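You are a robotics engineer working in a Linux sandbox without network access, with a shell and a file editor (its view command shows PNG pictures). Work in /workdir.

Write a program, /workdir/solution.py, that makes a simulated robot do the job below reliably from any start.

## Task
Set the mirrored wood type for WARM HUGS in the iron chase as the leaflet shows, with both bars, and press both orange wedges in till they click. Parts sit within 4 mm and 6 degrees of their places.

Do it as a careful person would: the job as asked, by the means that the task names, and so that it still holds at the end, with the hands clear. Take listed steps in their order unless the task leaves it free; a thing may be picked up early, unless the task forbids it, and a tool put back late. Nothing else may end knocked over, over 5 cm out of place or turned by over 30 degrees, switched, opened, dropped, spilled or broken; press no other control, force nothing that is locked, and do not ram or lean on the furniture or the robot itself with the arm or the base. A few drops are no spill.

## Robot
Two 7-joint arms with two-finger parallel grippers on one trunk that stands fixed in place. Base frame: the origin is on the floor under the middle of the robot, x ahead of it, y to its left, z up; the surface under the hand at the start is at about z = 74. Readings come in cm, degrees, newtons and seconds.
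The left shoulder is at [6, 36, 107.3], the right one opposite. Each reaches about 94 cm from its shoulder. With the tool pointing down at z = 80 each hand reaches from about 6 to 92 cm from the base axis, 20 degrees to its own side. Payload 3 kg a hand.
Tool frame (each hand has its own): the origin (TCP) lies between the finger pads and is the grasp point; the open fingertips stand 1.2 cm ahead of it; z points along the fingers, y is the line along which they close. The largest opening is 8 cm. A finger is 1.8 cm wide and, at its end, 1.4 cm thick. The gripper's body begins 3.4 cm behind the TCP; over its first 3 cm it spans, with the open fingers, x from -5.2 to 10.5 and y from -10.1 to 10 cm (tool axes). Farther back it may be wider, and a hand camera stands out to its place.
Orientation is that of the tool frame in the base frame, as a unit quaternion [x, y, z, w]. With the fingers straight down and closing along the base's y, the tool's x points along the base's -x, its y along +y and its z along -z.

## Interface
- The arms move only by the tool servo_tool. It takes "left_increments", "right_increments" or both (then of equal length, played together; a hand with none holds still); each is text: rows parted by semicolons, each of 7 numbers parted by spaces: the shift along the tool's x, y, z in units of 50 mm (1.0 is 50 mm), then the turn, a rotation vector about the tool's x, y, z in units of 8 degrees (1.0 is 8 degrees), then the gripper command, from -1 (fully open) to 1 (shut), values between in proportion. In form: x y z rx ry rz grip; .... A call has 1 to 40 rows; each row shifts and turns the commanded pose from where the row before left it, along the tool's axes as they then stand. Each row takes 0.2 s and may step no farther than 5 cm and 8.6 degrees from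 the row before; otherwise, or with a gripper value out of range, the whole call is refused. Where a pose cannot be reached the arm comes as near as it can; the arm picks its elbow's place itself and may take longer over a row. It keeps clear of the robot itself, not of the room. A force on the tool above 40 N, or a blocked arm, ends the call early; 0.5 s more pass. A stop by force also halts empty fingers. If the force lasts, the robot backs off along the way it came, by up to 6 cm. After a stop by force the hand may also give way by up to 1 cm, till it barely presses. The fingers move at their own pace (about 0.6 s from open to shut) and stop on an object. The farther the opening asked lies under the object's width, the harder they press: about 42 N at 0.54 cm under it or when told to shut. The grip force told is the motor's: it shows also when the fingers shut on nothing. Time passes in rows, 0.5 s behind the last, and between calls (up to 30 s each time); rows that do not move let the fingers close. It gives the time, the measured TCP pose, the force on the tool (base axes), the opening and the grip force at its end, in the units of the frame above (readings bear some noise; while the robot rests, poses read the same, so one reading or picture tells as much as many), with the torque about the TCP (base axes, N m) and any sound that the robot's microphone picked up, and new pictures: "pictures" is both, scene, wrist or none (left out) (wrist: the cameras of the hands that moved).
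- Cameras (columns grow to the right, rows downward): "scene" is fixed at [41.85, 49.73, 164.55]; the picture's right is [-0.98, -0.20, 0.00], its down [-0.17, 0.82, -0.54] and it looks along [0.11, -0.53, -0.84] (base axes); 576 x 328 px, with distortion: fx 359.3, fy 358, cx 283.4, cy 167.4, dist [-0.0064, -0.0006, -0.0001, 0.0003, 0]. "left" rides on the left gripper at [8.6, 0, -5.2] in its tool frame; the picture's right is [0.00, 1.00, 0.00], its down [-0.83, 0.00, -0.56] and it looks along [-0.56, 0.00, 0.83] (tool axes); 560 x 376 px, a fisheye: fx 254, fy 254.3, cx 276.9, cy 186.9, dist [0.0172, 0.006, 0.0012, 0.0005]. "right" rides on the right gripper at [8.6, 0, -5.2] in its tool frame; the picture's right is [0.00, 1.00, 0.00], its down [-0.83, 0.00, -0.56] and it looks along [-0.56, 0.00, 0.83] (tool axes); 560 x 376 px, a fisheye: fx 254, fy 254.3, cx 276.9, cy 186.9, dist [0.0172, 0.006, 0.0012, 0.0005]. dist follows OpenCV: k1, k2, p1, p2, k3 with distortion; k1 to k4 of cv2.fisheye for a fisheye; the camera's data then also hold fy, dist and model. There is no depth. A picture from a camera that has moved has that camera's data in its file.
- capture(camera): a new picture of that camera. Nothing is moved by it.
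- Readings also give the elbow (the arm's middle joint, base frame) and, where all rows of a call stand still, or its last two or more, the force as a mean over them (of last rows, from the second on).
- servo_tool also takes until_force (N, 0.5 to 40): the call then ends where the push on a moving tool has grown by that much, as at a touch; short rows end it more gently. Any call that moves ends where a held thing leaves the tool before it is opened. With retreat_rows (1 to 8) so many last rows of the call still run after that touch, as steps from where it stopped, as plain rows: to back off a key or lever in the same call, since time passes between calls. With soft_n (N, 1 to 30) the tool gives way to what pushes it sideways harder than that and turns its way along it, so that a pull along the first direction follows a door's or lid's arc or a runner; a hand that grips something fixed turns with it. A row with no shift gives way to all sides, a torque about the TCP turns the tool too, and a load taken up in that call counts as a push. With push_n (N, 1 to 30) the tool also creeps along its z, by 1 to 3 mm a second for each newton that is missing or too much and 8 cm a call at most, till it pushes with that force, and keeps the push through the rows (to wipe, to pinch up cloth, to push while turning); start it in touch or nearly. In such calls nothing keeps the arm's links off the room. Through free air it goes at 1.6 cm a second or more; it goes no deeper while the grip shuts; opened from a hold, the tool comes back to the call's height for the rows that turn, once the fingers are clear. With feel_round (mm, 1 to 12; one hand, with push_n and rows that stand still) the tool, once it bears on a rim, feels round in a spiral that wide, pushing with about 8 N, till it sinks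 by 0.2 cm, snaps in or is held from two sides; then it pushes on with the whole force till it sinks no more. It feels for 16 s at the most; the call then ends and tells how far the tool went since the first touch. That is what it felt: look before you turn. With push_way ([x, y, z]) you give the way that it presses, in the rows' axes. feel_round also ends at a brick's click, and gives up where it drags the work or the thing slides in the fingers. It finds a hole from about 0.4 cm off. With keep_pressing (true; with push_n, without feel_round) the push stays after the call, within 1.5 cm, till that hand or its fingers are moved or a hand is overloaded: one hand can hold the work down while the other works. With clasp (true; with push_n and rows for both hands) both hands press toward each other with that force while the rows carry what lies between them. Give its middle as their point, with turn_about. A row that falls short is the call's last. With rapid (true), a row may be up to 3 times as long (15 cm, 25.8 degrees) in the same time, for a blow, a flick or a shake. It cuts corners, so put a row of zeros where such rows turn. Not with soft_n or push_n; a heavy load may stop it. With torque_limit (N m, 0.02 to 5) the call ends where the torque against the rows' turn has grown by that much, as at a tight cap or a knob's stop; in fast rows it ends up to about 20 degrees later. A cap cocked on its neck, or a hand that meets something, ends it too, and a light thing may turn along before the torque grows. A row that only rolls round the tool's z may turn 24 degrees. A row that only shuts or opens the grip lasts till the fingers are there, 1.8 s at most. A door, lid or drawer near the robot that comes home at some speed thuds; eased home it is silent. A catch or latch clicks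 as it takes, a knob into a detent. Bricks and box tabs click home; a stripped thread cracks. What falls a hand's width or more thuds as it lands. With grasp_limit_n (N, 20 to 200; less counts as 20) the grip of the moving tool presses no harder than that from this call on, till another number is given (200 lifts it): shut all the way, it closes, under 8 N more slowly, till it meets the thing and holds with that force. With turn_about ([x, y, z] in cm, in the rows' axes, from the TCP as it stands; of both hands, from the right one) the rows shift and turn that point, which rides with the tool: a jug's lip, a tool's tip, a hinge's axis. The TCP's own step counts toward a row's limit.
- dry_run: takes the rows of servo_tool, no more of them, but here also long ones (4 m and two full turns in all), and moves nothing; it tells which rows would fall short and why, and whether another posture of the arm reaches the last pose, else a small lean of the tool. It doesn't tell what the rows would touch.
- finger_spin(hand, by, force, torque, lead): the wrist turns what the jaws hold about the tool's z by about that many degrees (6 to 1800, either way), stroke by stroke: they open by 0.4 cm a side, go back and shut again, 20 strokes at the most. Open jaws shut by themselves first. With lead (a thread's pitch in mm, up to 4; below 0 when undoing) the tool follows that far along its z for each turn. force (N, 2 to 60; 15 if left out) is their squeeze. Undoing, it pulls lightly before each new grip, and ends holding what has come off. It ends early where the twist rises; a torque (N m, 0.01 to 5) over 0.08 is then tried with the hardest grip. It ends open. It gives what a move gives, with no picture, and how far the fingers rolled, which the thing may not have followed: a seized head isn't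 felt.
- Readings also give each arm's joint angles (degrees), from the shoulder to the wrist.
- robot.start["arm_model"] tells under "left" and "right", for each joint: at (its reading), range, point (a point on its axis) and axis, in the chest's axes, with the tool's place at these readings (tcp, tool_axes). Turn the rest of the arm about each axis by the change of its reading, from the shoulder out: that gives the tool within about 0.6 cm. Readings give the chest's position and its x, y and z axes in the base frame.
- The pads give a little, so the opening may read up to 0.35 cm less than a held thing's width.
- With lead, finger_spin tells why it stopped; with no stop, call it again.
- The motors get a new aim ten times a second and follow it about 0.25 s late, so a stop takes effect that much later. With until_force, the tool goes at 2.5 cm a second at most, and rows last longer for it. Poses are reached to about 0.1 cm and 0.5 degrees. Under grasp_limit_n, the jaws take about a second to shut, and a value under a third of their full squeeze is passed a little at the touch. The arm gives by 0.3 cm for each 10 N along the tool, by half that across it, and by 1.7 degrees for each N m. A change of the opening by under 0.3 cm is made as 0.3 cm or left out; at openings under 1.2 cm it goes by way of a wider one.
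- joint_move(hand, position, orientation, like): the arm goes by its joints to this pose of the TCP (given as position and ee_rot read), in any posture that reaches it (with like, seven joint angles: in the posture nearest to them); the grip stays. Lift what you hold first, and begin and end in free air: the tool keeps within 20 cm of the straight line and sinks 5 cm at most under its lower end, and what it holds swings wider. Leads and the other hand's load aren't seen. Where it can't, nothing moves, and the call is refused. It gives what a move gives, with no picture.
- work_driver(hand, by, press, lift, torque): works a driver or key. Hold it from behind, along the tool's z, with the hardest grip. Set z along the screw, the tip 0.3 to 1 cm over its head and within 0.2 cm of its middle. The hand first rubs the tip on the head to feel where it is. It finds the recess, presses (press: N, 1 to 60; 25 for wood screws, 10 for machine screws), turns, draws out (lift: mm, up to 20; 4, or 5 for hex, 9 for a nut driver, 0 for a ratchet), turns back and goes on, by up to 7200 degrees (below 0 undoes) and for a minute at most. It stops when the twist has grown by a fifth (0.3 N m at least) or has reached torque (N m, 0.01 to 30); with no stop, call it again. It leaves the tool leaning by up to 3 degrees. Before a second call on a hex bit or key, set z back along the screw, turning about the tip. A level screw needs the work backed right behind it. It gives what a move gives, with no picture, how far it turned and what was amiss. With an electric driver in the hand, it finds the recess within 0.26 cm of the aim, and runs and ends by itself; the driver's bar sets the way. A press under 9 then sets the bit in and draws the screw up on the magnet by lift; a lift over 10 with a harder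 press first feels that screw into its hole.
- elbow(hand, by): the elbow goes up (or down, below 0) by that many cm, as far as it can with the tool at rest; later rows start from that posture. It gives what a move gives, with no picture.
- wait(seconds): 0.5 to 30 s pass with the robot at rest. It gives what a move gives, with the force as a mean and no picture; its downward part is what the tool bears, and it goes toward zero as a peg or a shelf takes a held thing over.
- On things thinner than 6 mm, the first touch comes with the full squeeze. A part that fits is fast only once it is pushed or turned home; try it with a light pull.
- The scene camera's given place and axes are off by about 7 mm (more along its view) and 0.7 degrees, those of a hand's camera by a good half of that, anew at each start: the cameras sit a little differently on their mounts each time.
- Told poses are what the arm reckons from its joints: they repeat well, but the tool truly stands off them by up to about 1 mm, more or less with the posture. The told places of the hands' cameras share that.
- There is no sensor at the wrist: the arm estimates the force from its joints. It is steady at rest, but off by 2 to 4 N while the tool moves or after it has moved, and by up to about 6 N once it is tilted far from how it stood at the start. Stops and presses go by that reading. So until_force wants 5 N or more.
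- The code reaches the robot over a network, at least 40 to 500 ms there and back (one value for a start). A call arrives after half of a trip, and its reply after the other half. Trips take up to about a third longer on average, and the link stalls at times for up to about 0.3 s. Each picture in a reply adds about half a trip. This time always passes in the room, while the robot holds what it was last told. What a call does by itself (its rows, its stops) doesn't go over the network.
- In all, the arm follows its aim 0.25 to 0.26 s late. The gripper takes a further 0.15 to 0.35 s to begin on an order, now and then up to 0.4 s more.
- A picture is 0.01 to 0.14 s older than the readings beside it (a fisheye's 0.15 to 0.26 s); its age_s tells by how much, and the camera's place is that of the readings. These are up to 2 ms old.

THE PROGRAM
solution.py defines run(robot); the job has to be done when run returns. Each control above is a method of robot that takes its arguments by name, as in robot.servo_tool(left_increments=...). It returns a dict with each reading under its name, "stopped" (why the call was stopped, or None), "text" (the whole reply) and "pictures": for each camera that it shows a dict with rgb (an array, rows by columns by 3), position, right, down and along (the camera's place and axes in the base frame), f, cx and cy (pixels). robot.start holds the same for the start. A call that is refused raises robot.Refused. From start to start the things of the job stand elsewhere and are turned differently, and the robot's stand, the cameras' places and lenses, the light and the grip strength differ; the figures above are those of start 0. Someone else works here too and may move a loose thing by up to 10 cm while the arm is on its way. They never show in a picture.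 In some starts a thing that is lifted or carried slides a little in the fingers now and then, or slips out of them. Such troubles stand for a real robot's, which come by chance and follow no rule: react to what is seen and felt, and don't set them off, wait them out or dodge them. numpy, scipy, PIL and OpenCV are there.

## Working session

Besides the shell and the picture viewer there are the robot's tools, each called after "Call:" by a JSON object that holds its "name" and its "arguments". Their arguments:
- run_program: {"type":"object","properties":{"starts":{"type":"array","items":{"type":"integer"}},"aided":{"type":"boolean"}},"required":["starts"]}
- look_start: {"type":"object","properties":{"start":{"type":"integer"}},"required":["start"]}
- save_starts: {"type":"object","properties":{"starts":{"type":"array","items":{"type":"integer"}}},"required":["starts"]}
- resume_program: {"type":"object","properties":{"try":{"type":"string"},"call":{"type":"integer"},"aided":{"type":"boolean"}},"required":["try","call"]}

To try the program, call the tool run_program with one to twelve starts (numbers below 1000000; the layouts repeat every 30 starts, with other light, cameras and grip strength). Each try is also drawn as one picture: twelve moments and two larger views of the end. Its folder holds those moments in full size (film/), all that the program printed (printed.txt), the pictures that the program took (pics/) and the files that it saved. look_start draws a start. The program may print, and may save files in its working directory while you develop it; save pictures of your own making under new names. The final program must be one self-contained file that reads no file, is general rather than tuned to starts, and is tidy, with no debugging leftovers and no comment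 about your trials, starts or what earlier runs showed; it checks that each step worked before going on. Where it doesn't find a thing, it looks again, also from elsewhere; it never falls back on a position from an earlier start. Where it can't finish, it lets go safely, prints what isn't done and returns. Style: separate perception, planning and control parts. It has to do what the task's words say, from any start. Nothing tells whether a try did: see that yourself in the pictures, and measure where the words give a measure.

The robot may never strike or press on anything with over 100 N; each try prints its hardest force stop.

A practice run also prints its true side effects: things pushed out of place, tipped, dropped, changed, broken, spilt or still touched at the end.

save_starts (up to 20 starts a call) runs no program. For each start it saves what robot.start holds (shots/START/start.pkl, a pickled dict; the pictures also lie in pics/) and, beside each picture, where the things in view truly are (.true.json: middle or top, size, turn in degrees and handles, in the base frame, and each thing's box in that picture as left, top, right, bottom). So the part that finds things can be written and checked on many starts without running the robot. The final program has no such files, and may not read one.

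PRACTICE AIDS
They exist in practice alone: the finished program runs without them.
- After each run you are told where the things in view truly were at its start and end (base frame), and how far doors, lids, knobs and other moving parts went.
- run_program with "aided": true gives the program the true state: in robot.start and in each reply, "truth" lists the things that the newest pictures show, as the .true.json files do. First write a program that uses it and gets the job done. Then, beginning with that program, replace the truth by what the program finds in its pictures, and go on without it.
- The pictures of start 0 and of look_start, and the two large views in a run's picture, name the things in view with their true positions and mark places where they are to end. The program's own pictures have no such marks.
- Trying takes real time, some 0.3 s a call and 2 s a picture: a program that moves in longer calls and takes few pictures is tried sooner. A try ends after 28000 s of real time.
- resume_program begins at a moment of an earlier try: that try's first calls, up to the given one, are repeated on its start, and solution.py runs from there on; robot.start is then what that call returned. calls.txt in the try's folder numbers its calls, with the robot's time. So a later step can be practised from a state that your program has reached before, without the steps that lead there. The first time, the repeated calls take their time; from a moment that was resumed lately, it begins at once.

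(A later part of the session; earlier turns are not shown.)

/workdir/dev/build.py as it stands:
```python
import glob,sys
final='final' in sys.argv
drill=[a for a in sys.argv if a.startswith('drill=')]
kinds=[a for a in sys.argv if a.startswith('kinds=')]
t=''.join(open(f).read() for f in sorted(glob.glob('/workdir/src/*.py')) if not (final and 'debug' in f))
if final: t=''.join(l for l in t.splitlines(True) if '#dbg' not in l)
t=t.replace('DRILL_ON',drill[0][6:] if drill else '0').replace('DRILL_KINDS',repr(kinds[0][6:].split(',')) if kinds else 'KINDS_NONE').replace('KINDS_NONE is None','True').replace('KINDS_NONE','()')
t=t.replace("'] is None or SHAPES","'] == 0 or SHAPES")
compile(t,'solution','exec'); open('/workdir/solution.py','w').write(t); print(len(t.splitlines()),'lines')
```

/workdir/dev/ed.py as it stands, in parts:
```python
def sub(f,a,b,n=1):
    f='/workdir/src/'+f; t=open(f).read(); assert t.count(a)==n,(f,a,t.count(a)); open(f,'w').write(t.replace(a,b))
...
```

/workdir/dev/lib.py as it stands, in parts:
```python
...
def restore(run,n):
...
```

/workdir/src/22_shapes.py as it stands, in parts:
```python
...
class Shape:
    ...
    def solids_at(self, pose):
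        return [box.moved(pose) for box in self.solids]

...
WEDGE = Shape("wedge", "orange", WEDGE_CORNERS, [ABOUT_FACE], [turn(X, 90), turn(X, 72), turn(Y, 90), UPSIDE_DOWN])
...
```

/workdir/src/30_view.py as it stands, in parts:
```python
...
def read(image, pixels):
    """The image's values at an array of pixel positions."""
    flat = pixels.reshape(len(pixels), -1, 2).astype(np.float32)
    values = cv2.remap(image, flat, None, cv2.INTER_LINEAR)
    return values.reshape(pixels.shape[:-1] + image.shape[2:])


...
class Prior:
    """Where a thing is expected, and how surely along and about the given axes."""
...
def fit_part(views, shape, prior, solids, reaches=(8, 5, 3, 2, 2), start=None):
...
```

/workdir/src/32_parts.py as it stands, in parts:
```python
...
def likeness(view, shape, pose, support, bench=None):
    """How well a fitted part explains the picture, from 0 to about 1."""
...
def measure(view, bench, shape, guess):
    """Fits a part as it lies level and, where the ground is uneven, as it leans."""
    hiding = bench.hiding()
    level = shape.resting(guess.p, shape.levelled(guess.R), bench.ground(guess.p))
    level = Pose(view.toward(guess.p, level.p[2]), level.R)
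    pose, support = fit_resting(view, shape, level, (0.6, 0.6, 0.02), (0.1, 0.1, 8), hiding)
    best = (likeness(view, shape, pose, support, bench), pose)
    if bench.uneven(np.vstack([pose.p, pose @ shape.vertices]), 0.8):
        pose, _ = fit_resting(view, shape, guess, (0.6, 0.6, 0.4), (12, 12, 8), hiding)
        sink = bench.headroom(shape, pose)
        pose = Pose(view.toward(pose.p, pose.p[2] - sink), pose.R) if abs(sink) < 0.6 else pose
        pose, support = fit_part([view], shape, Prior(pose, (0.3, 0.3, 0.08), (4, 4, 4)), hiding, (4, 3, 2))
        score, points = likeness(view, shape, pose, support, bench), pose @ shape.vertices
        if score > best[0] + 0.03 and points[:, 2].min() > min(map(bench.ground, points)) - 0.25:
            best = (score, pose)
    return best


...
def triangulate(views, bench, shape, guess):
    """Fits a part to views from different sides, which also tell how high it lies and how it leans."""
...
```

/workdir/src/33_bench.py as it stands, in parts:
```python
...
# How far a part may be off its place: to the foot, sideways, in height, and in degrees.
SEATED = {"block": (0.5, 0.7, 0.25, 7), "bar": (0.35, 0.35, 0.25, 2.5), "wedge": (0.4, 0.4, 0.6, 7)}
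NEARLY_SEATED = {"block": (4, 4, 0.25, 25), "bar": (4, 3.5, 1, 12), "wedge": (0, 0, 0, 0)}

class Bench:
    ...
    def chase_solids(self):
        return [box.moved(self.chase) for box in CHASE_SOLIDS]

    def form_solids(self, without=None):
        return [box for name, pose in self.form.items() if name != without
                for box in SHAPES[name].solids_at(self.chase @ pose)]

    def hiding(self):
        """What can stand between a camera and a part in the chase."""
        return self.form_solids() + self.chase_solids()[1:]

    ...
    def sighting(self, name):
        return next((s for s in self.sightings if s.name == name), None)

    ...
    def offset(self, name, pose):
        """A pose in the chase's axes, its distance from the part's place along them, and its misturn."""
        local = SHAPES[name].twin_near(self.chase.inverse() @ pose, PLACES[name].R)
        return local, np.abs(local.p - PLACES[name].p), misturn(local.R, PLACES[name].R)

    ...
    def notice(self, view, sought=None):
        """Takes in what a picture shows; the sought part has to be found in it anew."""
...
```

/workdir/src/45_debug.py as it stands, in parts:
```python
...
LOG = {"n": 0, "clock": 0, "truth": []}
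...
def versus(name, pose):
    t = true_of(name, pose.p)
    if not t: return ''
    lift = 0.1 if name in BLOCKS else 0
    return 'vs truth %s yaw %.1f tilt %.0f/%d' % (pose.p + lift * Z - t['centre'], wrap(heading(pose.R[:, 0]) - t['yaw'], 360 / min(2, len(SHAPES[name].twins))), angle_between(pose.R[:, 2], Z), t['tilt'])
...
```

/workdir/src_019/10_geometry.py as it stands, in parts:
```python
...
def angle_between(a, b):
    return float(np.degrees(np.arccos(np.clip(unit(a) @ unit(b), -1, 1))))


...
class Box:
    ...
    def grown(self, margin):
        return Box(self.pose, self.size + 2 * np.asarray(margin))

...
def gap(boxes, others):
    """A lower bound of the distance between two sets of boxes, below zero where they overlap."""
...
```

```bash
cd /workdir && cp -r src src_020 && cat > dev/e1.py <<'E'
exec(open('/workdir/dev/ed.py').read())
sub('src/32_parts.py','''    hiding = bench.hiding()

    def refined(pose, shift, tilt):
        pose, support = fit_part(views, shape, Prior(pose, shift, tilt), hiding, (4, 3, 2))
        sunk = gap(shape.solids_at(pose), [bench.table, bench.board, *bench.chase_solids(), *hiding]) < -0.4
        return np.mean([likeness(view, shape, pose, support, bench) for view in views]) - 0.5 * sunk, pose
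''','''    hiding = bench.hiding()
    ground = [bench.table, bench.board, *bench.chase_solids(), *(box.grown((-0.3, -0.3, 0)) for box in bench.form_solids())]

    def refined(pose, shift, tilt):
        pose, support = fit_part(views, shape, Prior(pose, shift, tilt), hiding, (4, 3, 2))
        clearance = gap(shape.solids_at(pose), ground)
        unlikely = 0.5 * (clearance < -0.4) + 0.15 * (clearance > 0.6)
        return np.mean([likeness(view, shape, pose, support, bench) for view in views]) - unlikely, pose
''')
sub('src/33_bench.py','"wedge": (0.4, 0.4, 0.6, 7)}\nNEARLY','"wedge": (0.27, 0.3, 0.6, 7)}\nNEARLY')
E
python dev/e1.py && cat > dev/t_a.py <<'E'
exec(open('/workdir/dev/lib.py').read())
run='020_start39'; name='left wedge'
ns=list(range(103,111))
for n in ns:
    v,B=restore(run,n); B.notice(v,sought=name); s=B.sighting(name); LOG['truth']=v.truth
    if not s: print(run,n,'none'); continue
    sc,g=s.guesses[WEDGE][0]; print(run,n,'single %.2f'%sc,versus(name,g))
    k=0
    for m in ns:
        w,_=restore(run,m); a=angle_between(v.pose.p-g.p,w.pose.p-g.p)
        if a<28 or k>2: continue
        k+=1; t=time.time(); sc,p=triangulate([v,w],B,WEDGE,g)
        print('       +',m,'par %.0f'%a,'%.2f'%sc,versus(name,p),B.offset(name,p)[1:],'%.1fs'%(time.time()-t))
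E
python dev/t_a.py
```

```text
102 [([59.5, 14.2, 76.3], 1)] [([55.9, 12.6, 76.3], 5), ([50.6, -1.4, 75.3], 90)]
103 [([59.5, 14.2, 76.3], 1)] [([55.9, 12.6, 76.3], 5), ([50.6, -1.4, 75.3], 90)]
104 [([59.5, 14.2, 76.3], 1)] [([55.9, 12.6, 76.3], 5), ([50.6, -1.4, 75.3], 90)]
105 [([59.5, 14.2, 76.3], 1)] [([55.9, 12.6, 76.3], 5), ([50.6, -1.4, 75.3], 90)]
106 [([59.5, 14.2, 76.3], 1)] [([55.9, 12.6, 76.3], 5), ([50.6, -1.4, 75.3], 90)]
107 [([59.5, 14.3, 76.3], 2)] [([55.9, 12.6, 76.3], 6), ([50.6, -1.4, 75.3], 90)]
108 [([59.5, 14.3, 76.3], 2)] [([55.9, 12.6, 76.3], 6), ([50.6, -1.4, 75.3], 90)]
109 [([59.4, 14.2, 76.7], 3)] [([55.8, 12.6, 76.2], 3), ([50.6, -1.4, 75.3], 90)]
110 [([59.4, 14.2, 76.7], 3)] [([55.8, 12.6, 76.2], 3), ([50.6, -1.4, 75.3], 90)]
111 [([58.5, 14.6, 76.8], 32)] [([49.6, 10.5, 75.3], 90), ([50.6, -1.4, 75.3], 90)]
112 [([58.5, 14.6, 76.8], 32)] [([49.6, 10.5, 75.3], 90), ([50.6, -1.4, 75.3], 90)]
113 [([58.5, 14.6, 76.8], 32)] [([49.6, 10.5, 80.0], 90), ([50.6, -1.4, 75.3], 90)]
1.27 0.67 0.26 8.77 4.49 0.3 0.01 0.33 10.36 9.18 1.54 4.39 -0.5 5.58 6.44 5.6 5.89 5.9 6.18 6.1 6.36 6.34 6.64 0.69 1.11 0.86 1.15 1.05 1.35 2.77 2.93 5.31 5.45 8.36 8.57 8.77 4.49 0.3 0.01 0.33 10.36 9.18 1.54 [-4.42  4.41  1.26] [-3.45 -0.1   0.85]Traceback (most recent call last):
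  File "/workdir/dev/e1.py", line 2, in <module>
    sub('src/32_parts.py','''    hiding = bench.hiding()
    ~~~^^^^^^^^^^^^^^^^^^^^^^^^^^^^^^^^^^^^^^^^^^^^^^^^^
    
    
    ...<11 lines>...
            return np.mean([likeness(view, shape, pose, support, bench) for view in views]) - unlikely, pose
            ^^^^^^^^^^^^^^^^^^^^^^^^^^^^^^^^^^^^^^^^^^^^^^^^^^^^^^^^^^^^^^^^^^^^^^^^^^^^^^^^^^^^^^^^^^^^^^^^
    ''')
    ^^^^
  File "<string>", line 2, in sub
FileNotFoundError: [Errno 2] No such file or directory: '/workdir/src/src/32_parts.py'
```

```bash
cd /workdir && sed -i "s#'src/#'#g" dev/e1.py && python dev/e1.py && cat > dev/t_a.py <<'E'
exec(open('/workdir/dev/lib.py').read())
run='020_start39'; name='left wedge'
ns=list(range(103,111))
for n in ns:
    v,B=restore(run,n); B.notice(v,sought=name); s=B.sighting(name); LOG['truth']=v.truth
    if not s: print(run,n,'none'); continue
    sc,g=s.guesses[WEDGE][0]; print(run,n,'single %.2f'%sc,versus(name,g))
    k=0
    for m in ns:
        w,_=restore(run,m); a=angle_between(v.pose.p-g.p,w.pose.p-g.p)
        if a<28 or k>2: continue
        k+=1; t=time.time(); sc,p=triangulate([v,w],B,WEDGE,g)
        print('       +',m,'par %.0f'%a,'%.2f'%sc,versus(name,p),B.offset(name,p)[1],'%.1fs'%(time.time()-t))
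E
python dev/t_a.py
```

```text
020_start39 103 single 0.77 vs truth [ 0.02 -0.13 -0.06] yaw -0.5 tilt 6/5
       + 104 par 50 0.76 vs truth [ 0.05 -0.04  0.04] yaw -0.6 tilt 6/5 [0.41 0.25 0.36] 1.9s
       + 105 par 55 0.73 vs truth [ 0.04 -0.12 -0.05] yaw -0.5 tilt 6/5 [0.4  0.17 0.27] 2.0s
       + 107 par 75 0.62 vs truth [0.07 0.02 0.12] yaw -0.8 tilt 6/5 [0.42 0.31 0.45] 1.9s
020_start39 104 single 0.71 vs truth [ 0.29  0.01 -0.07] yaw 2.2 tilt 149/5
       + 103 par 50 0.76 vs truth [ 0.05 -0.04  0.04] yaw -0.6 tilt 6/5 [0.41 0.25 0.36] 2.0s
       + 106 par 49 0.78 vs truth [ 0.06 -0.03  0.03] yaw -0.5 tilt 6/5 [0.41 0.26 0.35] 2.0s
       + 107 par 56 0.61 vs truth [-0.01 -0.02  0.12] yaw -1.2 tilt 7/5 [0.35 0.27 0.45] 2.0s
020_start39 105 single 0.70 vs truth [ 0.42  0.13 -0.65] yaw 5.3 tilt 75/5
       + 103 par 52 0.73 vs truth [ 0.06 -0.05  0.02] yaw -0.4 tilt 6/5 [0.41 0.24 0.34] 2.0s
       + 106 par 53 0.75 vs truth [ 0.07 -0.04  0.01] yaw -0.4 tilt 7/5 [0.43 0.25 0.33] 1.9s
       + 107 par 39 0.60 vs truth [-0.29 -0.05  0.31] yaw 0.0 tilt 19/5 [0.07 0.24 0.64] 2.0s
020_start39 106 single 0.81 vs truth [ 0.05 -0.16 -0.11] yaw -0.0 tilt 7/5
       + 104 par 49 0.78 vs truth [ 0.06 -0.03  0.03] yaw -0.5 tilt 6/5 [0.41 0.26 0.35] 2.0s
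       + 105 par 55 0.76 vs truth [ 0.07 -0.04  0.  ] yaw -0.4 tilt 6/5 [0.42 0.25 0.33] 2.0s
       + 107 par 77 0.65 vs truth [0.08 0.04 0.11] yaw -0.4 tilt 6/5 [0.43 0.33 0.43] 1.9s
020_start39 107 single 0.61 vs truth [-0.11 -0.87  1.06] yaw -62.6 tilt 87/6
       + 103 par 81 0.62 vs truth [0.06 0.02 0.12] yaw -0.9 tilt 5/6 [0.42 0.31 0.45] 1.9s
       + 104 par 61 0.62 vs truth [-0.01 -0.02  0.12] yaw -1.3 tilt 7/6 [0.35 0.27 0.44] 2.1s
       + 105 par 45 0.61 vs truth [-0.28 -0.04  0.31] yaw -0.1 tilt 19/6 [0.07 0.25 0.63] 2.1s
020_start39 108 single 0.65 vs truth [-0.03  0.03  0.04] yaw -0.4 tilt 7/6
       + 104 par 33 0.65 vs truth [-0.08  0.15  0.21] yaw -0.3 tilt 6/6 [0.27 0.44 0.54] 2.1s
       + 105 par 40 0.64 vs truth [0.03 0.01 0.04] yaw -1.2 tilt 7/6 [0.39 0.3  0.36] 2.1s
       + 107 par 70 0.57 vs truth [-0.03  0.04  0.04] yaw -0.5 tilt 7/6 [0.33 0.33 0.37] 1.9s
020_start39 109 single 0.55 vs truth [-0.44 -0.2  -0.25] yaw -0.1 tilt 180/3
       + 104 par 56 0.67 vs truth [0.11 0.01 0.19] yaw 1.1 tilt 4/3 [0.36 0.3  0.41] 1.9s
       + 105 par 56 0.64 vs truth [0.11 0.01 0.18] yaw 1.0 tilt 4/3 [0.36 0.3  0.4 ] 1.9s
       + 107 par 62 0.61 vs truth [-0.11 -0.05  0.27] yaw -4.3 tilt 18/3 [0.14 0.24 0.49] 1.8s
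020_start39 110 single 0.66 vs truth [ 0.17 -0.09  0.06] yaw -2.4 tilt 145/3
       + 103 par 55 0.64 vs truth [ 0.13 -0.09 -0.07] yaw -1.4 tilt 4/3 [0.39 0.2  0.15] 1.9s
       + 106 par 55 0.65 vs truth [ 0.15 -0.09 -0.1 ] yaw -1.2 tilt 4/3 [0.4  0.2  0.13] 1.9s
       + 107 par 55 0.60 vs truth [-0.04  0.    0.43] yaw 0.9 tilt 151/3 [0.22 0.29 0.65] 2.0s
```

```bash
cd /workdir && python dev/build.py && grep -n "^DRILL" solution.py
```

```text
2307 lines
1728:DRILL = {'on': 0, 'plan': None}
```

Call:
{"name": "run_program", "arguments": {"starts": [60,61,62,63,64,65,66,67,68,69,70,71], "aided": true}}

```text
start 60: the program ran to its end; ended at 957 s after 533 calls; force stops 0; side effects: none; picture: runs/021_start60/film.png
truly, at the start (base frame, cm): letter w block middle [66.3, -24.0, 75.8], turned -86.0 degrees; letter a block middle [60.9, 17.8, 75.8], turned 177.0 degrees; letter r block middle [40.1, -25.6, 75.8], turned -43.0 degrees; letter m block middle [43.2, 0.2, 75.8], turned 117.0 degrees; heart block middle [71.1, 19.5, 75.8], turned 174.0 degrees; brown reglet bar middle [39.2, 12.5, 75.4], turned 105.0 degrees; fir block middle [53.4, -29.4, 75.8], turned -111.0 degrees; letter h block middle [52.0, 11.1, 75.8], turned 145.0 degrees; letter u block middle [70.3, -13.7, 75.8], turned 5.0 degrees; letter g block middle [74.6, 28.6, 75.5], turned 21.0 degrees; letter s block middle [78.8, -29.4, 75.2], turned -173.0 degrees; snowflake block middle [48.7, -14.6, 75.8], turned 88.0 degrees; blue foot stick middle [65.4, -36.4, 75.4], turned 173.0 degrees; orange quoin wedge middle [45.6, 27.5, 75.3], turned -119.0 degrees; orange quoin wedge middle [40.8, -5.5, 75.3], turned -151.0 degrees; green project board middle [55.8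, -2.0, 74.3], turned -90.0 degrees
truly, at the end (base frame, cm): letter w block middle [64.2, -7.6, 76.2], turned -90.0 degrees; letter a block middle [64.2, -4.0, 76.2], turned -90.0 degrees; letter r block middle [64.2, -1.1, 76.2], turned -90.0 degrees; letter m block middle [64.2, 2.0, 76.2], turned -90.0 degrees; heart block middle [64.2, 4.9, 76.2], turned -90.0 degrees; brown reglet bar middle [61.8, -1.8, 75.8], turned 90.0 degrees; fir block middle [59.4, -8.5, 76.2], turned -90.0 degrees; letter h block middle [59.4, -6.0, 76.2], turned 90.0 degrees; letter u block middle [59.4, -3.3, 76.2], turned -90.0 degrees; letter g block middle [59.4, -0.7, 76.2], turned -90.0 degrees; letter s block middle [59.4, 1.7, 76.2], turned -90.0 degrees; snowflake block middle [59.4, 4.4, 76.2], turned 90.0 degrees; blue foot stick middle [57.0, -1.9, 75.8], turned -90.0 degrees; orange quoin wedge middle [55.6, 2.4, 76.0], turned 91.0 degrees; orange quoin wedge middle [55.6, -6.0, 76.0], turned 91.0 degrees
The form is set and locked.

start 61: the program ran to its end; ended at 826 s after 490 calls; force stops 0; side effects: none; picture: runs/021_start61/film.png
truly, at the start (base frame, cm): letter w block middle [74.0, -19.3, 75.6], turned -96.0 degrees; letter a block middle [74.7, 41.8, 75.5], turned -128.0 degrees; letter r block middle [42.8, -3.2, 75.8], turned -155.0 degrees; letter m block middle [43.0, 10.0, 75.8], turned 28.0 degrees; heart block middle [71.8, 17.7, 75.8], turned -21.0 degrees; brown reglet bar middle [40.6, 33.2, 75.4], turned 69.0 degrees; fir block middle [69.8, -28.8, 75.6], turned 151.0 degrees; letter h block middle [50.0, 43.1, 75.8], turned 90.0 degrees; letter u block middle [66.3, -9.9, 75.8], turned 49.0 degrees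; letter g block middle [70.7, 30.6, 75.8], turned -21.0 degrees; letter s block middle [68.7, -23.0, 75.8], turned -172.0 degrees; snowflake block middle [59.1, 43.2, 75.8], turned -118.0 degrees; blue foot stick middle [54.1, -26.6, 75.4], turned -129.0 degrees; orange quoin wedge middle [50.3, 7.3, 75.3], turned -55.0 degrees; orange quoin wedge middle [36.5, -9.2, 74.7], turned 104.0 degrees; green project board middle [55.8, 8.0, 74.3], turned -90.0 degrees
truly, at the end (base frame, cm): letter w block middle [64.2, 2.4, 76.2], turned -90.0 degrees; letter a block middle [64.2, 5.9, 76.2], turned -90.0 degrees; letter r block middle [64.2, 8.7, 76.2], turned -90.0 degrees; letter m block middle [64.2, 11.8, 76.2], turned -90.0 degrees; heart block middle [64.2, 14.7, 76.2], turned -90.0 degrees; brown reglet bar middle [61.8, 8.0, 75.8], turned 90.0 degrees; fir block middle [59.4, 1.4, 76.2], turned -90.0 degrees; letter h block middle [59.4, 3.9, 76.2], turned 90.0 degrees; letter u block middle [59.4, 6.6, 76.2], turned -90.0 degrees; letter g block middle [59.4, 9.2, 76.2], turned -90.0 degrees; letter s block middle [59.4, 11.6, 76.2], turned -90.0 degrees; snowflake block middle [59.4, 14.2, 76.2], turned -90.0 degrees; blue foot stick middle [57.0, 8.0, 75.8], turned -90.0 degrees; orange quoin wedge middle [55.5, 3.8, 76.0], turned 91.0 degrees; orange quoin wedge middle [55.5, 12.2, 76.0], turned 91.0 degrees
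The form is set and locked.

start 62: the program ran to its end; ended at 919 s after 554 calls; force stops 0; side effects: none; picture: runs/021_start62/film.png
truly, at the start (base frame, cm): letter w block middle [76.3, -12.5, 75.8], turned -98.0 degrees; letter a block middle [75.6, 40.2, 75.8], turned -161.0 degrees; letter r block middle [55.4, -6.4, 75.8], turned 153.0 degrees; letter m block middle [56.7, 41.9, 75.8], turned 62.0 degrees; heart block middle [76.1, 25.6, 75.8], turned 102.0 degrees; brown reglet bar middle [57.2, 22.4, 75.4], turned 168.0 degrees; fir block middle [65.2, -26.8, 75.8], turned 7.0 degrees; letter h block middle [49.7, 33.0, 75.8], turned -151.0 degrees; letter u block middle [73.7, -4.8, 75.8], turned 127.0 degrees; letter g block middle [76.7, 12.9, 75.8], turned 15.0 degrees; letter s block middle [66.4, -19.5, 75.8], turned 109.0 degrees; snowflake block middle [43.9, 8.6, 75.8], turned -126.0 degrees; blue foot stick middle [40.9, -3.3, 74.6], turned 81.0 degrees; orange quoin wedge middle [44.4, 20.1, 75.3], turned -178.0 degrees; orange quoin wedge middle [50.5, 7.3, 75.3], turned 131.0 degrees; green project board middle [60.8, 8.0, 74.3], turned -90.0 degrees
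truly, at the end (base frame, cm): letter w block middle [69.2, 2.4, 76.2], turned -90.0 degrees; letter a block middle [69.2, 5.9, 76.2], turned -90.0 degrees; letter r block middle [69.2, 8.7, 76.2], turned -90.0 degrees; letter m block middle [69.2, 11.8, 76.2], turned -90.0 degrees; heart block middle [69.2, 14.7, 76.2], turned -90.0 degrees; brown reglet bar middle [66.8, 8.1, 75.8], turned 90.0 degrees; fir block middle [64.4, 1.4, 76.2], turned -90.0 degrees; letter h block middle [64.4, 3.9, 76.2], turned -90.0 degrees; letter u block middle [64.4, 6.6, 76.2], turned -90.0 degrees; letter g block middle [64.4, 9.2, 76.2], turned -90.0 degrees; letter s block middle [64.4, 11.6, 76.2], turned -90.0 degrees; snowflake block middle [64.4, 14.2, 76.2], turned -90.0 degrees; blue foot stick middle [62.0, 8.1, 75.8], turned 90.0 degrees; orange quoin wedge middle [60.6, 12.2, 76.0], turned 91.0 degrees; orange quoin wedge middle [60.6, 3.8, 76.0], turned 91.0 degrees
fir: stopped in row 6 (right hand): the held thing left the tool; the commanded pose is now the measured one
fir: stopped in row 7 (right hand): the held thing left the tool; the commanded pose is now the measured one
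The form is set and locked.

start 63: the program ran to its end; ended at 1000 s after 573 calls; force stops 0; side effects: none; picture: runs/021_start63/film.png
truly, at the start (base frame, cm): letter w block middle [72.5, -15.6, 75.8], turned 43.0 degrees; letter a block middle [82.0, 32.8, 75.2], turned 140.0 degrees; letter r block middle [47.8, -22.3, 75.8], turned 110.0 degrees; letter m block middle [54.6, 37.8, 75.8], turned 73.0 degrees; heart block middle [68.3, 36.6, 75.8], turned -71.0 degrees; brown reglet bar middle [50.5, 25.9, 75.4], turned -131.0 degrees; fir block middle [64.9, -31.7, 75.8], turned -175.0 degrees; letter h block middle [78.2, 38.6, 75.8], turned 103.0 degrees; letter u block middle [76.7, 15.7, 75.8], turned -91.0 degrees; letter g block middle [71.5, 20.3, 75.8], turned 110.0 degrees; letter s block middle [76.7, -22.0, 75.8], turned 174.0 degrees; snowflake block middle [44.9, 16.0, 75.8], turned -121.0 degrees; blue foot stick middle [47.7, -6.4, 75.4], turned -107.0 degrees; orange quoin wedge middle [59.8, 37.1, 75.3], turned -131.0 degrees; orange quoin wedge middle [64.9, -23.7, 75.3], turned -124.0 degrees; iron chase middle [65.3, 3.0, 75.4], turned -90.0 degrees
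truly, at the end (base frame, cm): letter w block middle [69.2, -2.7, 76.2], turned -90.0 degrees; letter a block middle [69.2, 0.9, 76.2], turned -90.0 degrees; letter r block middle [69.2, 3.7, 76.2], turned -90.0 degrees; letter m block middle [69.2, 6.8, 76.2], turned -90.0 degrees; heart block middle [69.2, 9.7, 76.2], turned -90.0 degrees; brown reglet bar middle [66.8, 3.1, 75.8], turned -90.0 degrees; fir block middle [64.4, -3.7, 76.2], turned -90.0 degrees; letter h block middle [64.4, -1.1, 76.2], turned 90.0 degrees; letter u block middle [64.4, 1.6, 76.2], turned -90.0 degrees; letter g block middle [64.4, 4.2, 76.2], turned -90.0 degrees; letter s block middle [64.4, 6.6, 76.2], turned -90.0 degrees; snowflake block middle [64.4, 9.2, 76.2], turned -90.0 degrees; blue foot stick middle [62.0, 3.0, 75.8], turned -90.0 degrees; orange quoin wedge middle [60.5, 7.2, 76.0], turned 90.0 degrees; orange quoin wedge middle [60.5, -1.2, 76.0], turned 89.0 degrees
U: the U is not at its place yet
The form is set and locked.

start 64: the program ran to its end; ended at 827 s after 523 calls; force stops 0; side effects: none; picture: runs/021_start64/film.png
truly, at the start (base frame, cm): letter w block middle [74.6, -29.0, 75.6], turned 139.0 degrees; letter a block middle [76.2, 31.5, 75.2], turned 100.0 degrees; letter r block middle [60.1, -20.5, 75.8], turned 88.0 degrees; letter m block middle [49.5, 35.3, 75.8], turned 26.0 degrees; heart block middle [71.9, 14.9, 75.8], turned -22.0 degrees; brown reglet bar middle [43.4, 14.9, 75.4], turned -170.0 degrees; fir block middle [51.3, -27.2, 75.8], turned 146.0 degrees; letter h block middle [64.3, 39.6, 75.7], turned -17.0 degrees; letter u block middle [70.0, -12.5, 75.8], turned -174.0 degrees; letter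 g block middle [64.5, 28.6, 75.8], turned 114.0 degrees; letter s block middle [62.1, -27.2, 75.8], turned -37.0 degrees; snowflake block middle [42.0, 24.5, 75.8], turned 147.0 degrees; blue foot stick middle [41.4, -19.1, 75.4], turned -101.0 degrees; orange quoin wedge middle [45.6, 10.5, 75.3], turned -165.0 degrees; orange quoin wedge middle [56.4, -29.3, 75.3], turned -25.0 degrees; iron chase middle [60.3, 3.0, 75.4], turned -90.0 degrees
truly, at the end (base frame, cm): letter w block middle [64.2, -2.7, 76.2], turned -90.0 degrees; letter a block middle [64.1, 0.9, 76.2], turned -90.0 degrees; letter r block middle [64.1, 3.7, 76.2], turned -90.0 degrees; letter m block middle [64.1, 6.8, 76.2], turned -90.0 degrees; heart block middle [64.1, 9.7, 76.2], turned -90.0 degrees; brown reglet bar middle [61.7, 3.0, 75.8], turned -90.0 degrees; fir block middle [59.4, -3.6, 76.2], turned -90.0 degrees; letter h block middle [59.3, -1.1, 76.2], turned -90.0 degrees; letter u block middle [59.3, 1.6, 76.2], turned -90.0 degrees; letter g block middle [59.3, 4.2, 76.2], turned -90.0 degrees; letter s block middle [59.3, 6.6, 76.2], turned -90.0 degrees; snowflake block middle [59.3, 9.2, 76.2], turned 90.0 degrees; blue foot stick middle [56.9, 3.0, 75.8], turned -90.0 degrees; orange quoin wedge middle [55.5, 7.2, 76.0], turned 90.0 degrees; orange quoin wedge middle [55.5, -1.2, 76.0], turned 90.0 degrees
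The form is set and locked.

start 65: the program ran to its end; ended at 1070 s after 558 calls; force stops 0; side effects: none; picture: runs/021_start65/film.png
truly, at the start (base frame, cm): letter w block middle [88.8, -28.7, 75.2], turned 172.0 degrees; letter a block middle [77.9, 27.1, 75.8], turned -52.0 degrees; letter r block middle [55.8, -15.2, 75.8], turned -87.0 degrees; letter m block middle [63.0, 13.4, 75.8], turned -99.0 degrees; heart block middle [69.9, 17.9, 75.8], turned -54.0 degrees; brown reglet bar middle [45.9, 26.2, 75.4], turned 106.0 degrees; fir block middle [50.6, -26.6, 75.8], turned -16.0 degrees; letter h block middle [65.7, 29.0, 75.8], turned -32.0 degrees; letter u block middle [67.3, -26.0, 75.8], turned 17.0 degrees; letter g block middle [76.4, 19.3, 75.8], turned 88.0 degrees; letter s block middle [75.5, -5.1, 75.8], turned -119.0 degrees; snowflake block middle [58.5, 35.1, 75.6], turned 148.0 degrees; blue foot stick middle [47.6, 4.3, 75.4], turned 129.0 degrees; orange quoin wedge middle [56.1, 19.3, 75.3], turned -104.0 degrees; orange quoin wedge middle [57.0, -23.1, 75.3], turned 100.0 degrees; green project board middle [60.8, -2.0, 74.3], turned -90.0 degrees
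truly, at the end (base frame, cm): letter w block middle [69.2, -7.5, 76.2], turned -90.0 degrees; letter a block middle [69.2, -4.0, 76.2], turned -90.0 degrees; letter r block middle [69.2, -1.2, 76.2], turned -90.0 degrees; letter m block middle [69.2, 1.9, 76.2], turned -90.0 degrees; heart block middle [69.2, 4.8, 76.2], turned -90.0 degrees; brown reglet bar middle [66.8, -1.8, 75.8], turned 90.0 degrees; fir block middle [64.4, -8.5, 76.2], turned -90.0 degrees; letter h block middle [64.4, -6.0, 76.2], turned -90.0 degrees; letter u block middle [64.4, -3.3, 76.2], turned -90.0 degrees; letter g block middle [64.4, -0.7, 76.2], turned -90.0 degrees; letter s block middle [64.4, 1.7, 76.2], turned -90.0 degrees; snowflake block middle [64.4, 4.3, 76.2], turned 90.0 degrees; blue foot stick middle [62.0, -1.9, 75.8], turned 90.0 degrees; orange quoin wedge middle [60.5, 2.3, 76.0], turned 90.0 degrees; orange quoin wedge middle [60.5, -6.1, 76.0], turned 91.0 degrees
The form is set and locked.

start 66: the program ran to its end; ended at 926 s after 591 calls; force stops 0; side effects: none; picture: runs/021_start66/film.png
truly, at the start (base frame, cm): letter w block middle [71.7, -12.3, 75.8], turned 100.0 degrees; letter a block middle [71.0, 27.4, 75.8], turned -119.0 degrees; letter r block middle [44.1, -33.6, 75.8], turned 32.0 degrees; letter m block middle [42.2, 29.5, 75.8], turned -46.0 degrees; heart block middle [70.7, 21.4, 75.8], turned -148.0 degrees; brown reglet bar middle [42.0, 2.2, 75.4], turned 152.0 degrees; fir block middle [45.3, -22.4, 75.8], turned 137.0 degrees; letter h block middle [38.0, 16.2, 75.7], turned 56.0 degrees; letter u block middle [66.3, -17.0, 75.8], turned -180.0 degrees; letter g block middle [71.1, 8.0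, 75.8], turned 42.0 degrees; letter s block middle [62.3, -17.6, 75.8], turned 164.0 degrees; snowflake block middle [48.0, 20.3, 75.8], turned -21.0 degrees; blue foot stick middle [53.9, 12.0, 75.4], turned -5.0 degrees; orange quoin wedge middle [50.3, 30.3, 75.3], turned -154.0 degrees; orange quoin wedge middle [42.1, -15.6, 75.3], turned -63.0 degrees; green project board middle [55.8, -2.0, 74.3], turned -90.0 degrees
truly, at the end (base frame, cm): letter w block middle [64.4, -7.6, 76.2], turned -89.0 degrees; letter a block middle [64.4, -4.1, 76.2], turned -89.0 degrees; letter r block middle [64.3, -1.2, 76.2], turned -89.0 degrees; letter m block middle [64.3, 1.9, 76.2], turned -89.0 degrees; heart block middle [64.2, 4.8, 76.2], turned -89.0 degrees; brown reglet bar middle [61.9, -2.0, 75.8], turned 91.0 degrees; fir block middle [59.6, -8.7, 76.2], turned -89.0 degrees; letter h block middle [59.6, -6.2, 76.2], turned 91.0 degrees; letter u block middle [59.6, -3.5, 76.2], turned -89.0 degrees; letter g block middle [59.5, -0.9, 76.2], turned -89.0 degrees; letter s block middle [59.5, 1.5, 76.2], turned -89.0 degrees; snowflake block middle [59.5, 4.2, 76.2], turned -89.0 degrees; blue foot stick middle [57.1, -2.0, 75.8], turned -89.0 degrees; orange quoin wedge middle [55.6, 2.1, 76.0], turned 90.0 degrees; orange quoin wedge middle [55.8, -6.3, 76.0], turned 91.0 degrees
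A: stopped in row 3 (left hand): the held thing left the tool; the commanded pose is now the measured one
W: stopped in row 3 (right hand): the held thing left the tool; the commanded pose is now the measured one
G: the fingers met something at the G
left wedge: stopped in row 7 (left hand): the held thing left the tool; the commanded pose is now the measured one
The form is set and locked.

start 67: the program ran to its end; ended at 791 s after 516 calls; force stops 0; side effects: none; picture: runs/021_start67/film.png
truly, at the start (base frame, cm): letter w block middle [69.8, -15.1, 75.8], turned -178.0 degrees; letter a block middle [61.5, 35.4, 75.8], turned 16.0 degrees; letter r block middle [57.0, -17.6, 75.8], turned -165.0 degrees; letter m block middle [62.9, 43.4, 75.8], turned 115.0 degrees; heart block middle [72.2, 36.4, 75.8], turned -115.0 degrees; brown reglet bar middle [41.4, 24.0, 75.4], turned -137.0 degrees; fir block middle [42.2, 8.5, 75.8], turned 134.0 degrees; letter h block middle [41.3, 15.1, 75.8], turned -84.0 degrees; letter u block middle [72.0, -22.1, 75.8], turned -177.0 degrees; letter g block middle [65.0, 24.3, 75.8], turned -102.0 degrees; letter s block middle [71.3, 7.1, 75.8], turned -100.0 degrees; snowflake block middle [53.0, 29.7, 75.8], turned 172.0 degrees; blue foot stick middle [43.6, -9.3, 75.4], turned 90.0 degrees; orange quoin wedge middle [47.1, 11.5, 75.3], turned 105.0 degrees; orange quoin wedge middle [46.9, -20.4, 75.3], turned -142.0 degrees; green project board middle [55.8, 8.0, 74.3], turned -90.0 degrees
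truly, at the end (base frame, cm): letter w block middle [64.2, 2.4, 76.2], turned -90.0 degrees; letter a block middle [64.2, 5.9, 76.2], turned -90.0 degrees; letter r block middle [64.2, 8.7, 76.2], turned -90.0 degrees; letter m block middle [64.2, 11.8, 76.2], turned -90.0 degrees; heart block middle [64.2, 14.7, 76.2], turned -90.0 degrees; brown reglet bar middle [61.8, 8.1, 75.8], turned -90.0 degrees; fir block middle [59.4, 1.3, 76.2], turned -90.0 degrees; letter h block middle [59.4, 3.9, 76.2], turned -90.0 degrees; letter u block middle [59.4, 6.6, 76.2], turned -90.0 degrees; letter g block middle [59.4, 9.2, 76.2], turned -90.0 degrees; letter s block middle [59.4, 11.6, 76.2], turned -90.0 degrees; snowflake block middle [59.4, 14.2, 76.2], turned 90.0 degrees; blue foot stick middle [57.0, 8.0, 75.8], turned 90.0 degrees; orange quoin wedge middle [55.5, 12.2, 76.0], turned 91.0 degrees; orange quoin wedge middle [55.5, 3.8, 76.0], turned 91.0 degrees
The form is set and locked.

start 68: the program ran to its end; ended at 924 s after 539 calls; force stops 0; side effects: none; picture: runs/021_start68/film.png
truly, at the start (base frame, cm): letter w block middle [79.3, -24.7, 75.6], turned 29.0 degrees; letter a block middle [74.9, 38.6, 75.8], turned 64.0 degrees; letter r block middle [54.7, -3.5, 75.8], turned 160.0 degrees; letter m block middle [50.1, 17.7, 75.8], turned 119.0 degrees; heart block middle [68.9, 19.9, 75.8], turned 94.0 degrees; brown reglet bar middle [47.2, 35.9, 75.4], turned 100.0 degrees; fir block middle [42.8, -14.7, 75.7], turned 134.0 degrees; letter h block middle [54.4, 11.4, 75.8], turned 94.0 degrees; letter u block middle [75.7, 13.1, 75.8], turned -108.0 degrees; letter g block middle [66.4, 39.0, 75.8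], turned -83.0 degrees; letter s block middle [68.7, -17.7, 75.8], turned -144.0 degrees; snowflake block middle [64.5, 27.4, 75.8], turned 145.0 degrees; blue foot stick middle [55.2, -19.7, 75.4], turned -161.0 degrees; orange quoin wedge middle [78.7, 43.3, 75.2], turned -16.0 degrees; orange quoin wedge middle [54.0, 7.0, 75.3], turned -150.0 degrees; iron chase middle [65.3, 8.0, 75.4], turned -90.0 degrees
truly, at the end (base frame, cm): letter w block middle [69.2, 2.4, 76.2], turned -90.0 degrees; letter a block middle [69.2, 5.9, 76.2], turned -90.0 degrees; letter r block middle [69.2, 8.7, 76.2], turned -90.0 degrees; letter m block middle [69.2, 11.8, 76.2], turned -90.0 degrees; heart block middle [69.2, 14.7, 76.2], turned -90.0 degrees; brown reglet bar middle [66.8, 8.1, 75.8], turned 90.0 degrees; fir block middle [64.4, 1.4, 76.2], turned -90.0 degrees; letter h block middle [64.4, 3.9, 76.2], turned 90.0 degrees; letter u block middle [64.4, 6.6, 76.2], turned -90.0 degrees; letter g block middle [64.4, 9.2, 76.2], turned -90.0 degrees; letter s block middle [64.3, 11.6, 76.2], turned -90.0 degrees; snowflake block middle [64.3, 14.2, 76.2], turned 90.0 degrees; blue foot stick middle [61.9, 8.0, 75.8], turned -90.0 degrees; orange quoin wedge middle [60.5, 3.8, 76.0], turned 90.0 degrees; orange quoin wedge middle [60.5, 12.2, 76.0], turned 90.0 degrees
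U: stopped in row 1 (left hand): the held thing left the tool; the commanded pose is now the measured one
left wedge: stopped in row 16 (left hand): the held thing left the tool; the commanded pose is now the measured one
The form is set and locked.

start 69: the program ran to its end; ended at 882 s after 501 calls; force stops 0; side effects: none; picture: runs/021_start69/film.png
truly, at the start (base frame, cm): letter w block middle [71.2, 3.1, 75.8], turned -142.0 degrees; letter a block middle [71.0, 17.0, 75.8], turned -27.0 degrees; letter r block middle [48.2, -6.8, 75.8], turned -128.0 degrees; letter m block middle [38.8, 21.5, 75.8], turned -158.0 degrees; heart block middle [71.8, 25.2, 75.8], turned -60.0 degrees; brown reglet bar middle [46.6, 41.8, 75.4], turned 29.0 degrees; fir block middle [42.1, 5.7, 75.8], turned -171.0 degrees; letter h block middle [39.5, 12.8, 75.8], turned 72.0 degrees; letter u block middle [61.2, -19.0, 75.8], turned 154.0 degrees; letter g block middle [65.9, 27.9, 75.8], turned 7.0 degrees; letter s block middle [68.6, -23.6, 75.8], turned 93.0 degrees; snowflake block middle [58.2, 36.4, 75.8], turned -128.0 degrees; blue foot stick middle [50.0, -18.7, 75.4], turned -27.0 degrees; orange quoin wedge middle [46.9, 15.5, 75.3], turned 53.0 degrees; orange quoin wedge middle [50.6, -1.4, 75.3], turned -84.0 degrees; green project board middle [55.8, 8.0, 74.3], turned -90.0 degrees
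truly, at the end (base frame, cm): letter w block middle [64.2, 2.4, 76.2], turned -90.0 degrees; letter a block middle [64.2, 5.9, 76.2], turned -90.0 degrees; letter r block middle [64.2, 8.8, 76.2], turned -90.0 degrees; letter m block middle [64.2, 11.9, 76.2], turned -90.0 degrees; heart block middle [64.2, 14.8, 76.2], turned -90.0 degrees; brown reglet bar middle [61.8, 8.0, 75.8], turned -90.0 degrees; fir block middle [59.4, 1.4, 76.2], turned -90.0 degrees; letter h block middle [59.4, 3.9, 76.2], turned 90.0 degrees; letter u block middle [59.4, 6.6, 76.2], turned -90.0 degrees; letter g block middle [59.4, 9.2, 76.2], turned -90.0 degrees; letter s block middle [59.4, 11.6, 76.2], turned -90.0 degrees; snowflake block middle [59.4, 14.3, 76.2], turned -90.0 degrees; blue foot stick middle [57.0, 8.0, 75.8], turned -90.0 degrees; orange quoin wedge middle [55.5, 12.2, 76.0], turned 91.0 degrees; orange quoin wedge middle [55.6, 3.8, 76.0], turned 89.0 degrees
W: stopped in row 3 (left hand): the held thing left the tool; the commanded pose is now the measured one
The form is set and locked.

start 70: the program ran to its end; ended at 880 s after 552 calls; force stops 0; side effects: none; picture: runs/021_start70/film.png
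truly, at the start (base frame, cm): letter w block middle [64.8, -17.8, 75.8], turned -128.0 degrees; letter a block middle [67.7, 31.6, 75.8], turned -109.0 degrees; letter r block middle [37.5, -18.5, 75.6], turned 178.0 degrees; letter m block middle [60.2, 34.7, 75.6], turned -55.0 degrees; heart block middle [71.5, 9.3, 75.8], turned 172.0 degrees; brown reglet bar middle [51.2, 12.1, 75.4], turned -171.0 degrees; fir block middle [58.9, -34.2, 75.8], turned -141.0 degrees; letter h block middle [53.4, 33.4, 75.8], turned -124.0 degrees; letter u block middle [70.6, 1.8, 75.8], turned 112.0 degrees; letter g block middle [74.7, 31.7, 75.5], turned -102.0 degrees; letter s block middle [74.4, -26.8, 75.6], turned 71.0 degrees; snowflake block middle [45.4, 25.0, 75.8], turned 132.0 degrees; blue foot stick middle [49.6, -33.8, 75.4], turned -97.0 degrees; orange quoin wedge middle [47.8, -8.8, 75.3], turned 168.0 degrees; orange quoin wedge middle [50.0, -19.7, 75.3], turned 84.0 degrees; green project board middle [55.8, -2.0, 74.3], turned -90.0 degrees
truly, at the end (base frame, cm): letter w block middle [64.2, -7.5, 76.2], turned -90.0 degrees; letter a block middle [64.2, -4.0, 76.2], turned -90.0 degrees; letter r block middle [64.2, -1.2, 76.2], turned -90.0 degrees; letter m block middle [64.2, 1.9, 76.2], turned -90.0 degrees; heart block middle [64.2, 4.8, 76.2], turned -90.0 degrees; brown reglet bar middle [61.8, -1.8, 75.8], turned -90.0 degrees; fir block middle [59.4, -8.6, 76.2], turned -90.0 degrees; letter h block middle [59.4, -6.0, 76.2], turned -90.0 degrees; letter u block middle [59.4, -3.3, 76.2], turned -90.0 degrees; letter g block middle [59.4, -0.7, 76.2], turned -90.0 degrees; letter s block middle [59.4, 1.7, 76.2], turned -90.0 degrees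; snowflake block middle [59.4, 4.3, 76.2], turned 90.0 degrees; blue foot stick middle [57.0, -1.9, 75.8], turned -90.0 degrees; orange quoin wedge middle [55.6, 2.3, 76.0], turned 91.0 degrees; orange quoin wedge middle [55.5, -6.1, 76.0], turned 91.0 degrees
snowflake: stopped in row 9 (left hand): the held thing left the tool; the commanded pose is now the measured one
S: stopped in row 7 (right hand): the held thing left the tool; the commanded pose is now the measured one
G: stopped in row 14 (left hand): the held thing left the tool; the commanded pose is now the measured one
The form is set and locked.

start 71: the program ran to its end; ended at 850 s after 518 calls; force stops 0; side effects: none; picture: runs/021_start71/film.png
truly, at the start (base frame, cm): letter w block middle [82.5, -16.4, 75.8], turned 100.0 degrees; letter a block middle [80.7, 42.8, 75.8], turned -24.0 degrees; letter r block middle [69.0, -6.3, 75.8], turned -99.0 degrees; letter m block middle [52.9, 39.7, 75.8], turned -93.0 degrees; heart block middle [74.0, 28.7, 75.8], turned -152.0 degrees; brown reglet bar middle [52.7, 30.1, 75.4], turned 161.0 degrees; fir block middle [67.0, -22.6, 75.8], turned -157.0 degrees; letter h block middle [67.5, 45.5, 75.8], turned 10.0 degrees; letter u block middle [80.3, 13.1, 75.8], turned -11.0 degrees; letter g block middle [72.9, 43.2, 75.8], turned -113.0 degrees; letter s block middle [80.6, -10.3, 75.8], turned -79.0 degrees; snowflake block middle [61.2, 48.6, 75.8], turned -16.0 degrees; blue foot stick middle [62.4, -12.0, 75.4], turned -1.0 degrees; orange quoin wedge middle [60.1, 10.2, 75.3], turned 27.0 degrees; orange quoin wedge middle [46.6, 3.9, 74.7], turned 79.0 degrees; green project board middle [65.8, 13.0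, 74.3], turned -90.0 degrees
truly, at the end (base frame, cm): letter w block middle [74.2, 7.3, 76.2], turned -90.0 degrees; letter a block middle [74.2, 10.9, 76.2], turned -90.0 degrees; letter r block middle [74.2, 13.7, 76.2], turned -90.0 degrees; letter m block middle [74.2, 16.8, 76.2], turned -90.0 degrees; heart block middle [74.2, 19.7, 76.2], turned -90.0 degrees; brown reglet bar middle [71.8, 13.0, 75.8], turned 90.0 degrees; fir block middle [69.4, 6.4, 76.2], turned -90.0 degrees; letter h block middle [69.4, 8.9, 76.2], turned -90.0 degrees; letter u block middle [69.4, 11.6, 76.2], turned -90.0 degrees; letter g block middle [69.4, 14.2, 76.2], turned -90.0 degrees; letter s block middle [69.4, 16.6, 76.2], turned -90.0 degrees; snowflake block middle [69.4, 19.2, 76.2], turned -90.0 degrees; blue foot stick middle [67.0, 13.0, 75.8], turned -90.0 degrees; orange quoin wedge middle [65.5, 17.2, 76.0], turned 90.0 degrees; orange quoin wedge middle [65.5, 8.8, 76.0], turned 90.0 degrees
The form is set and locked.
```

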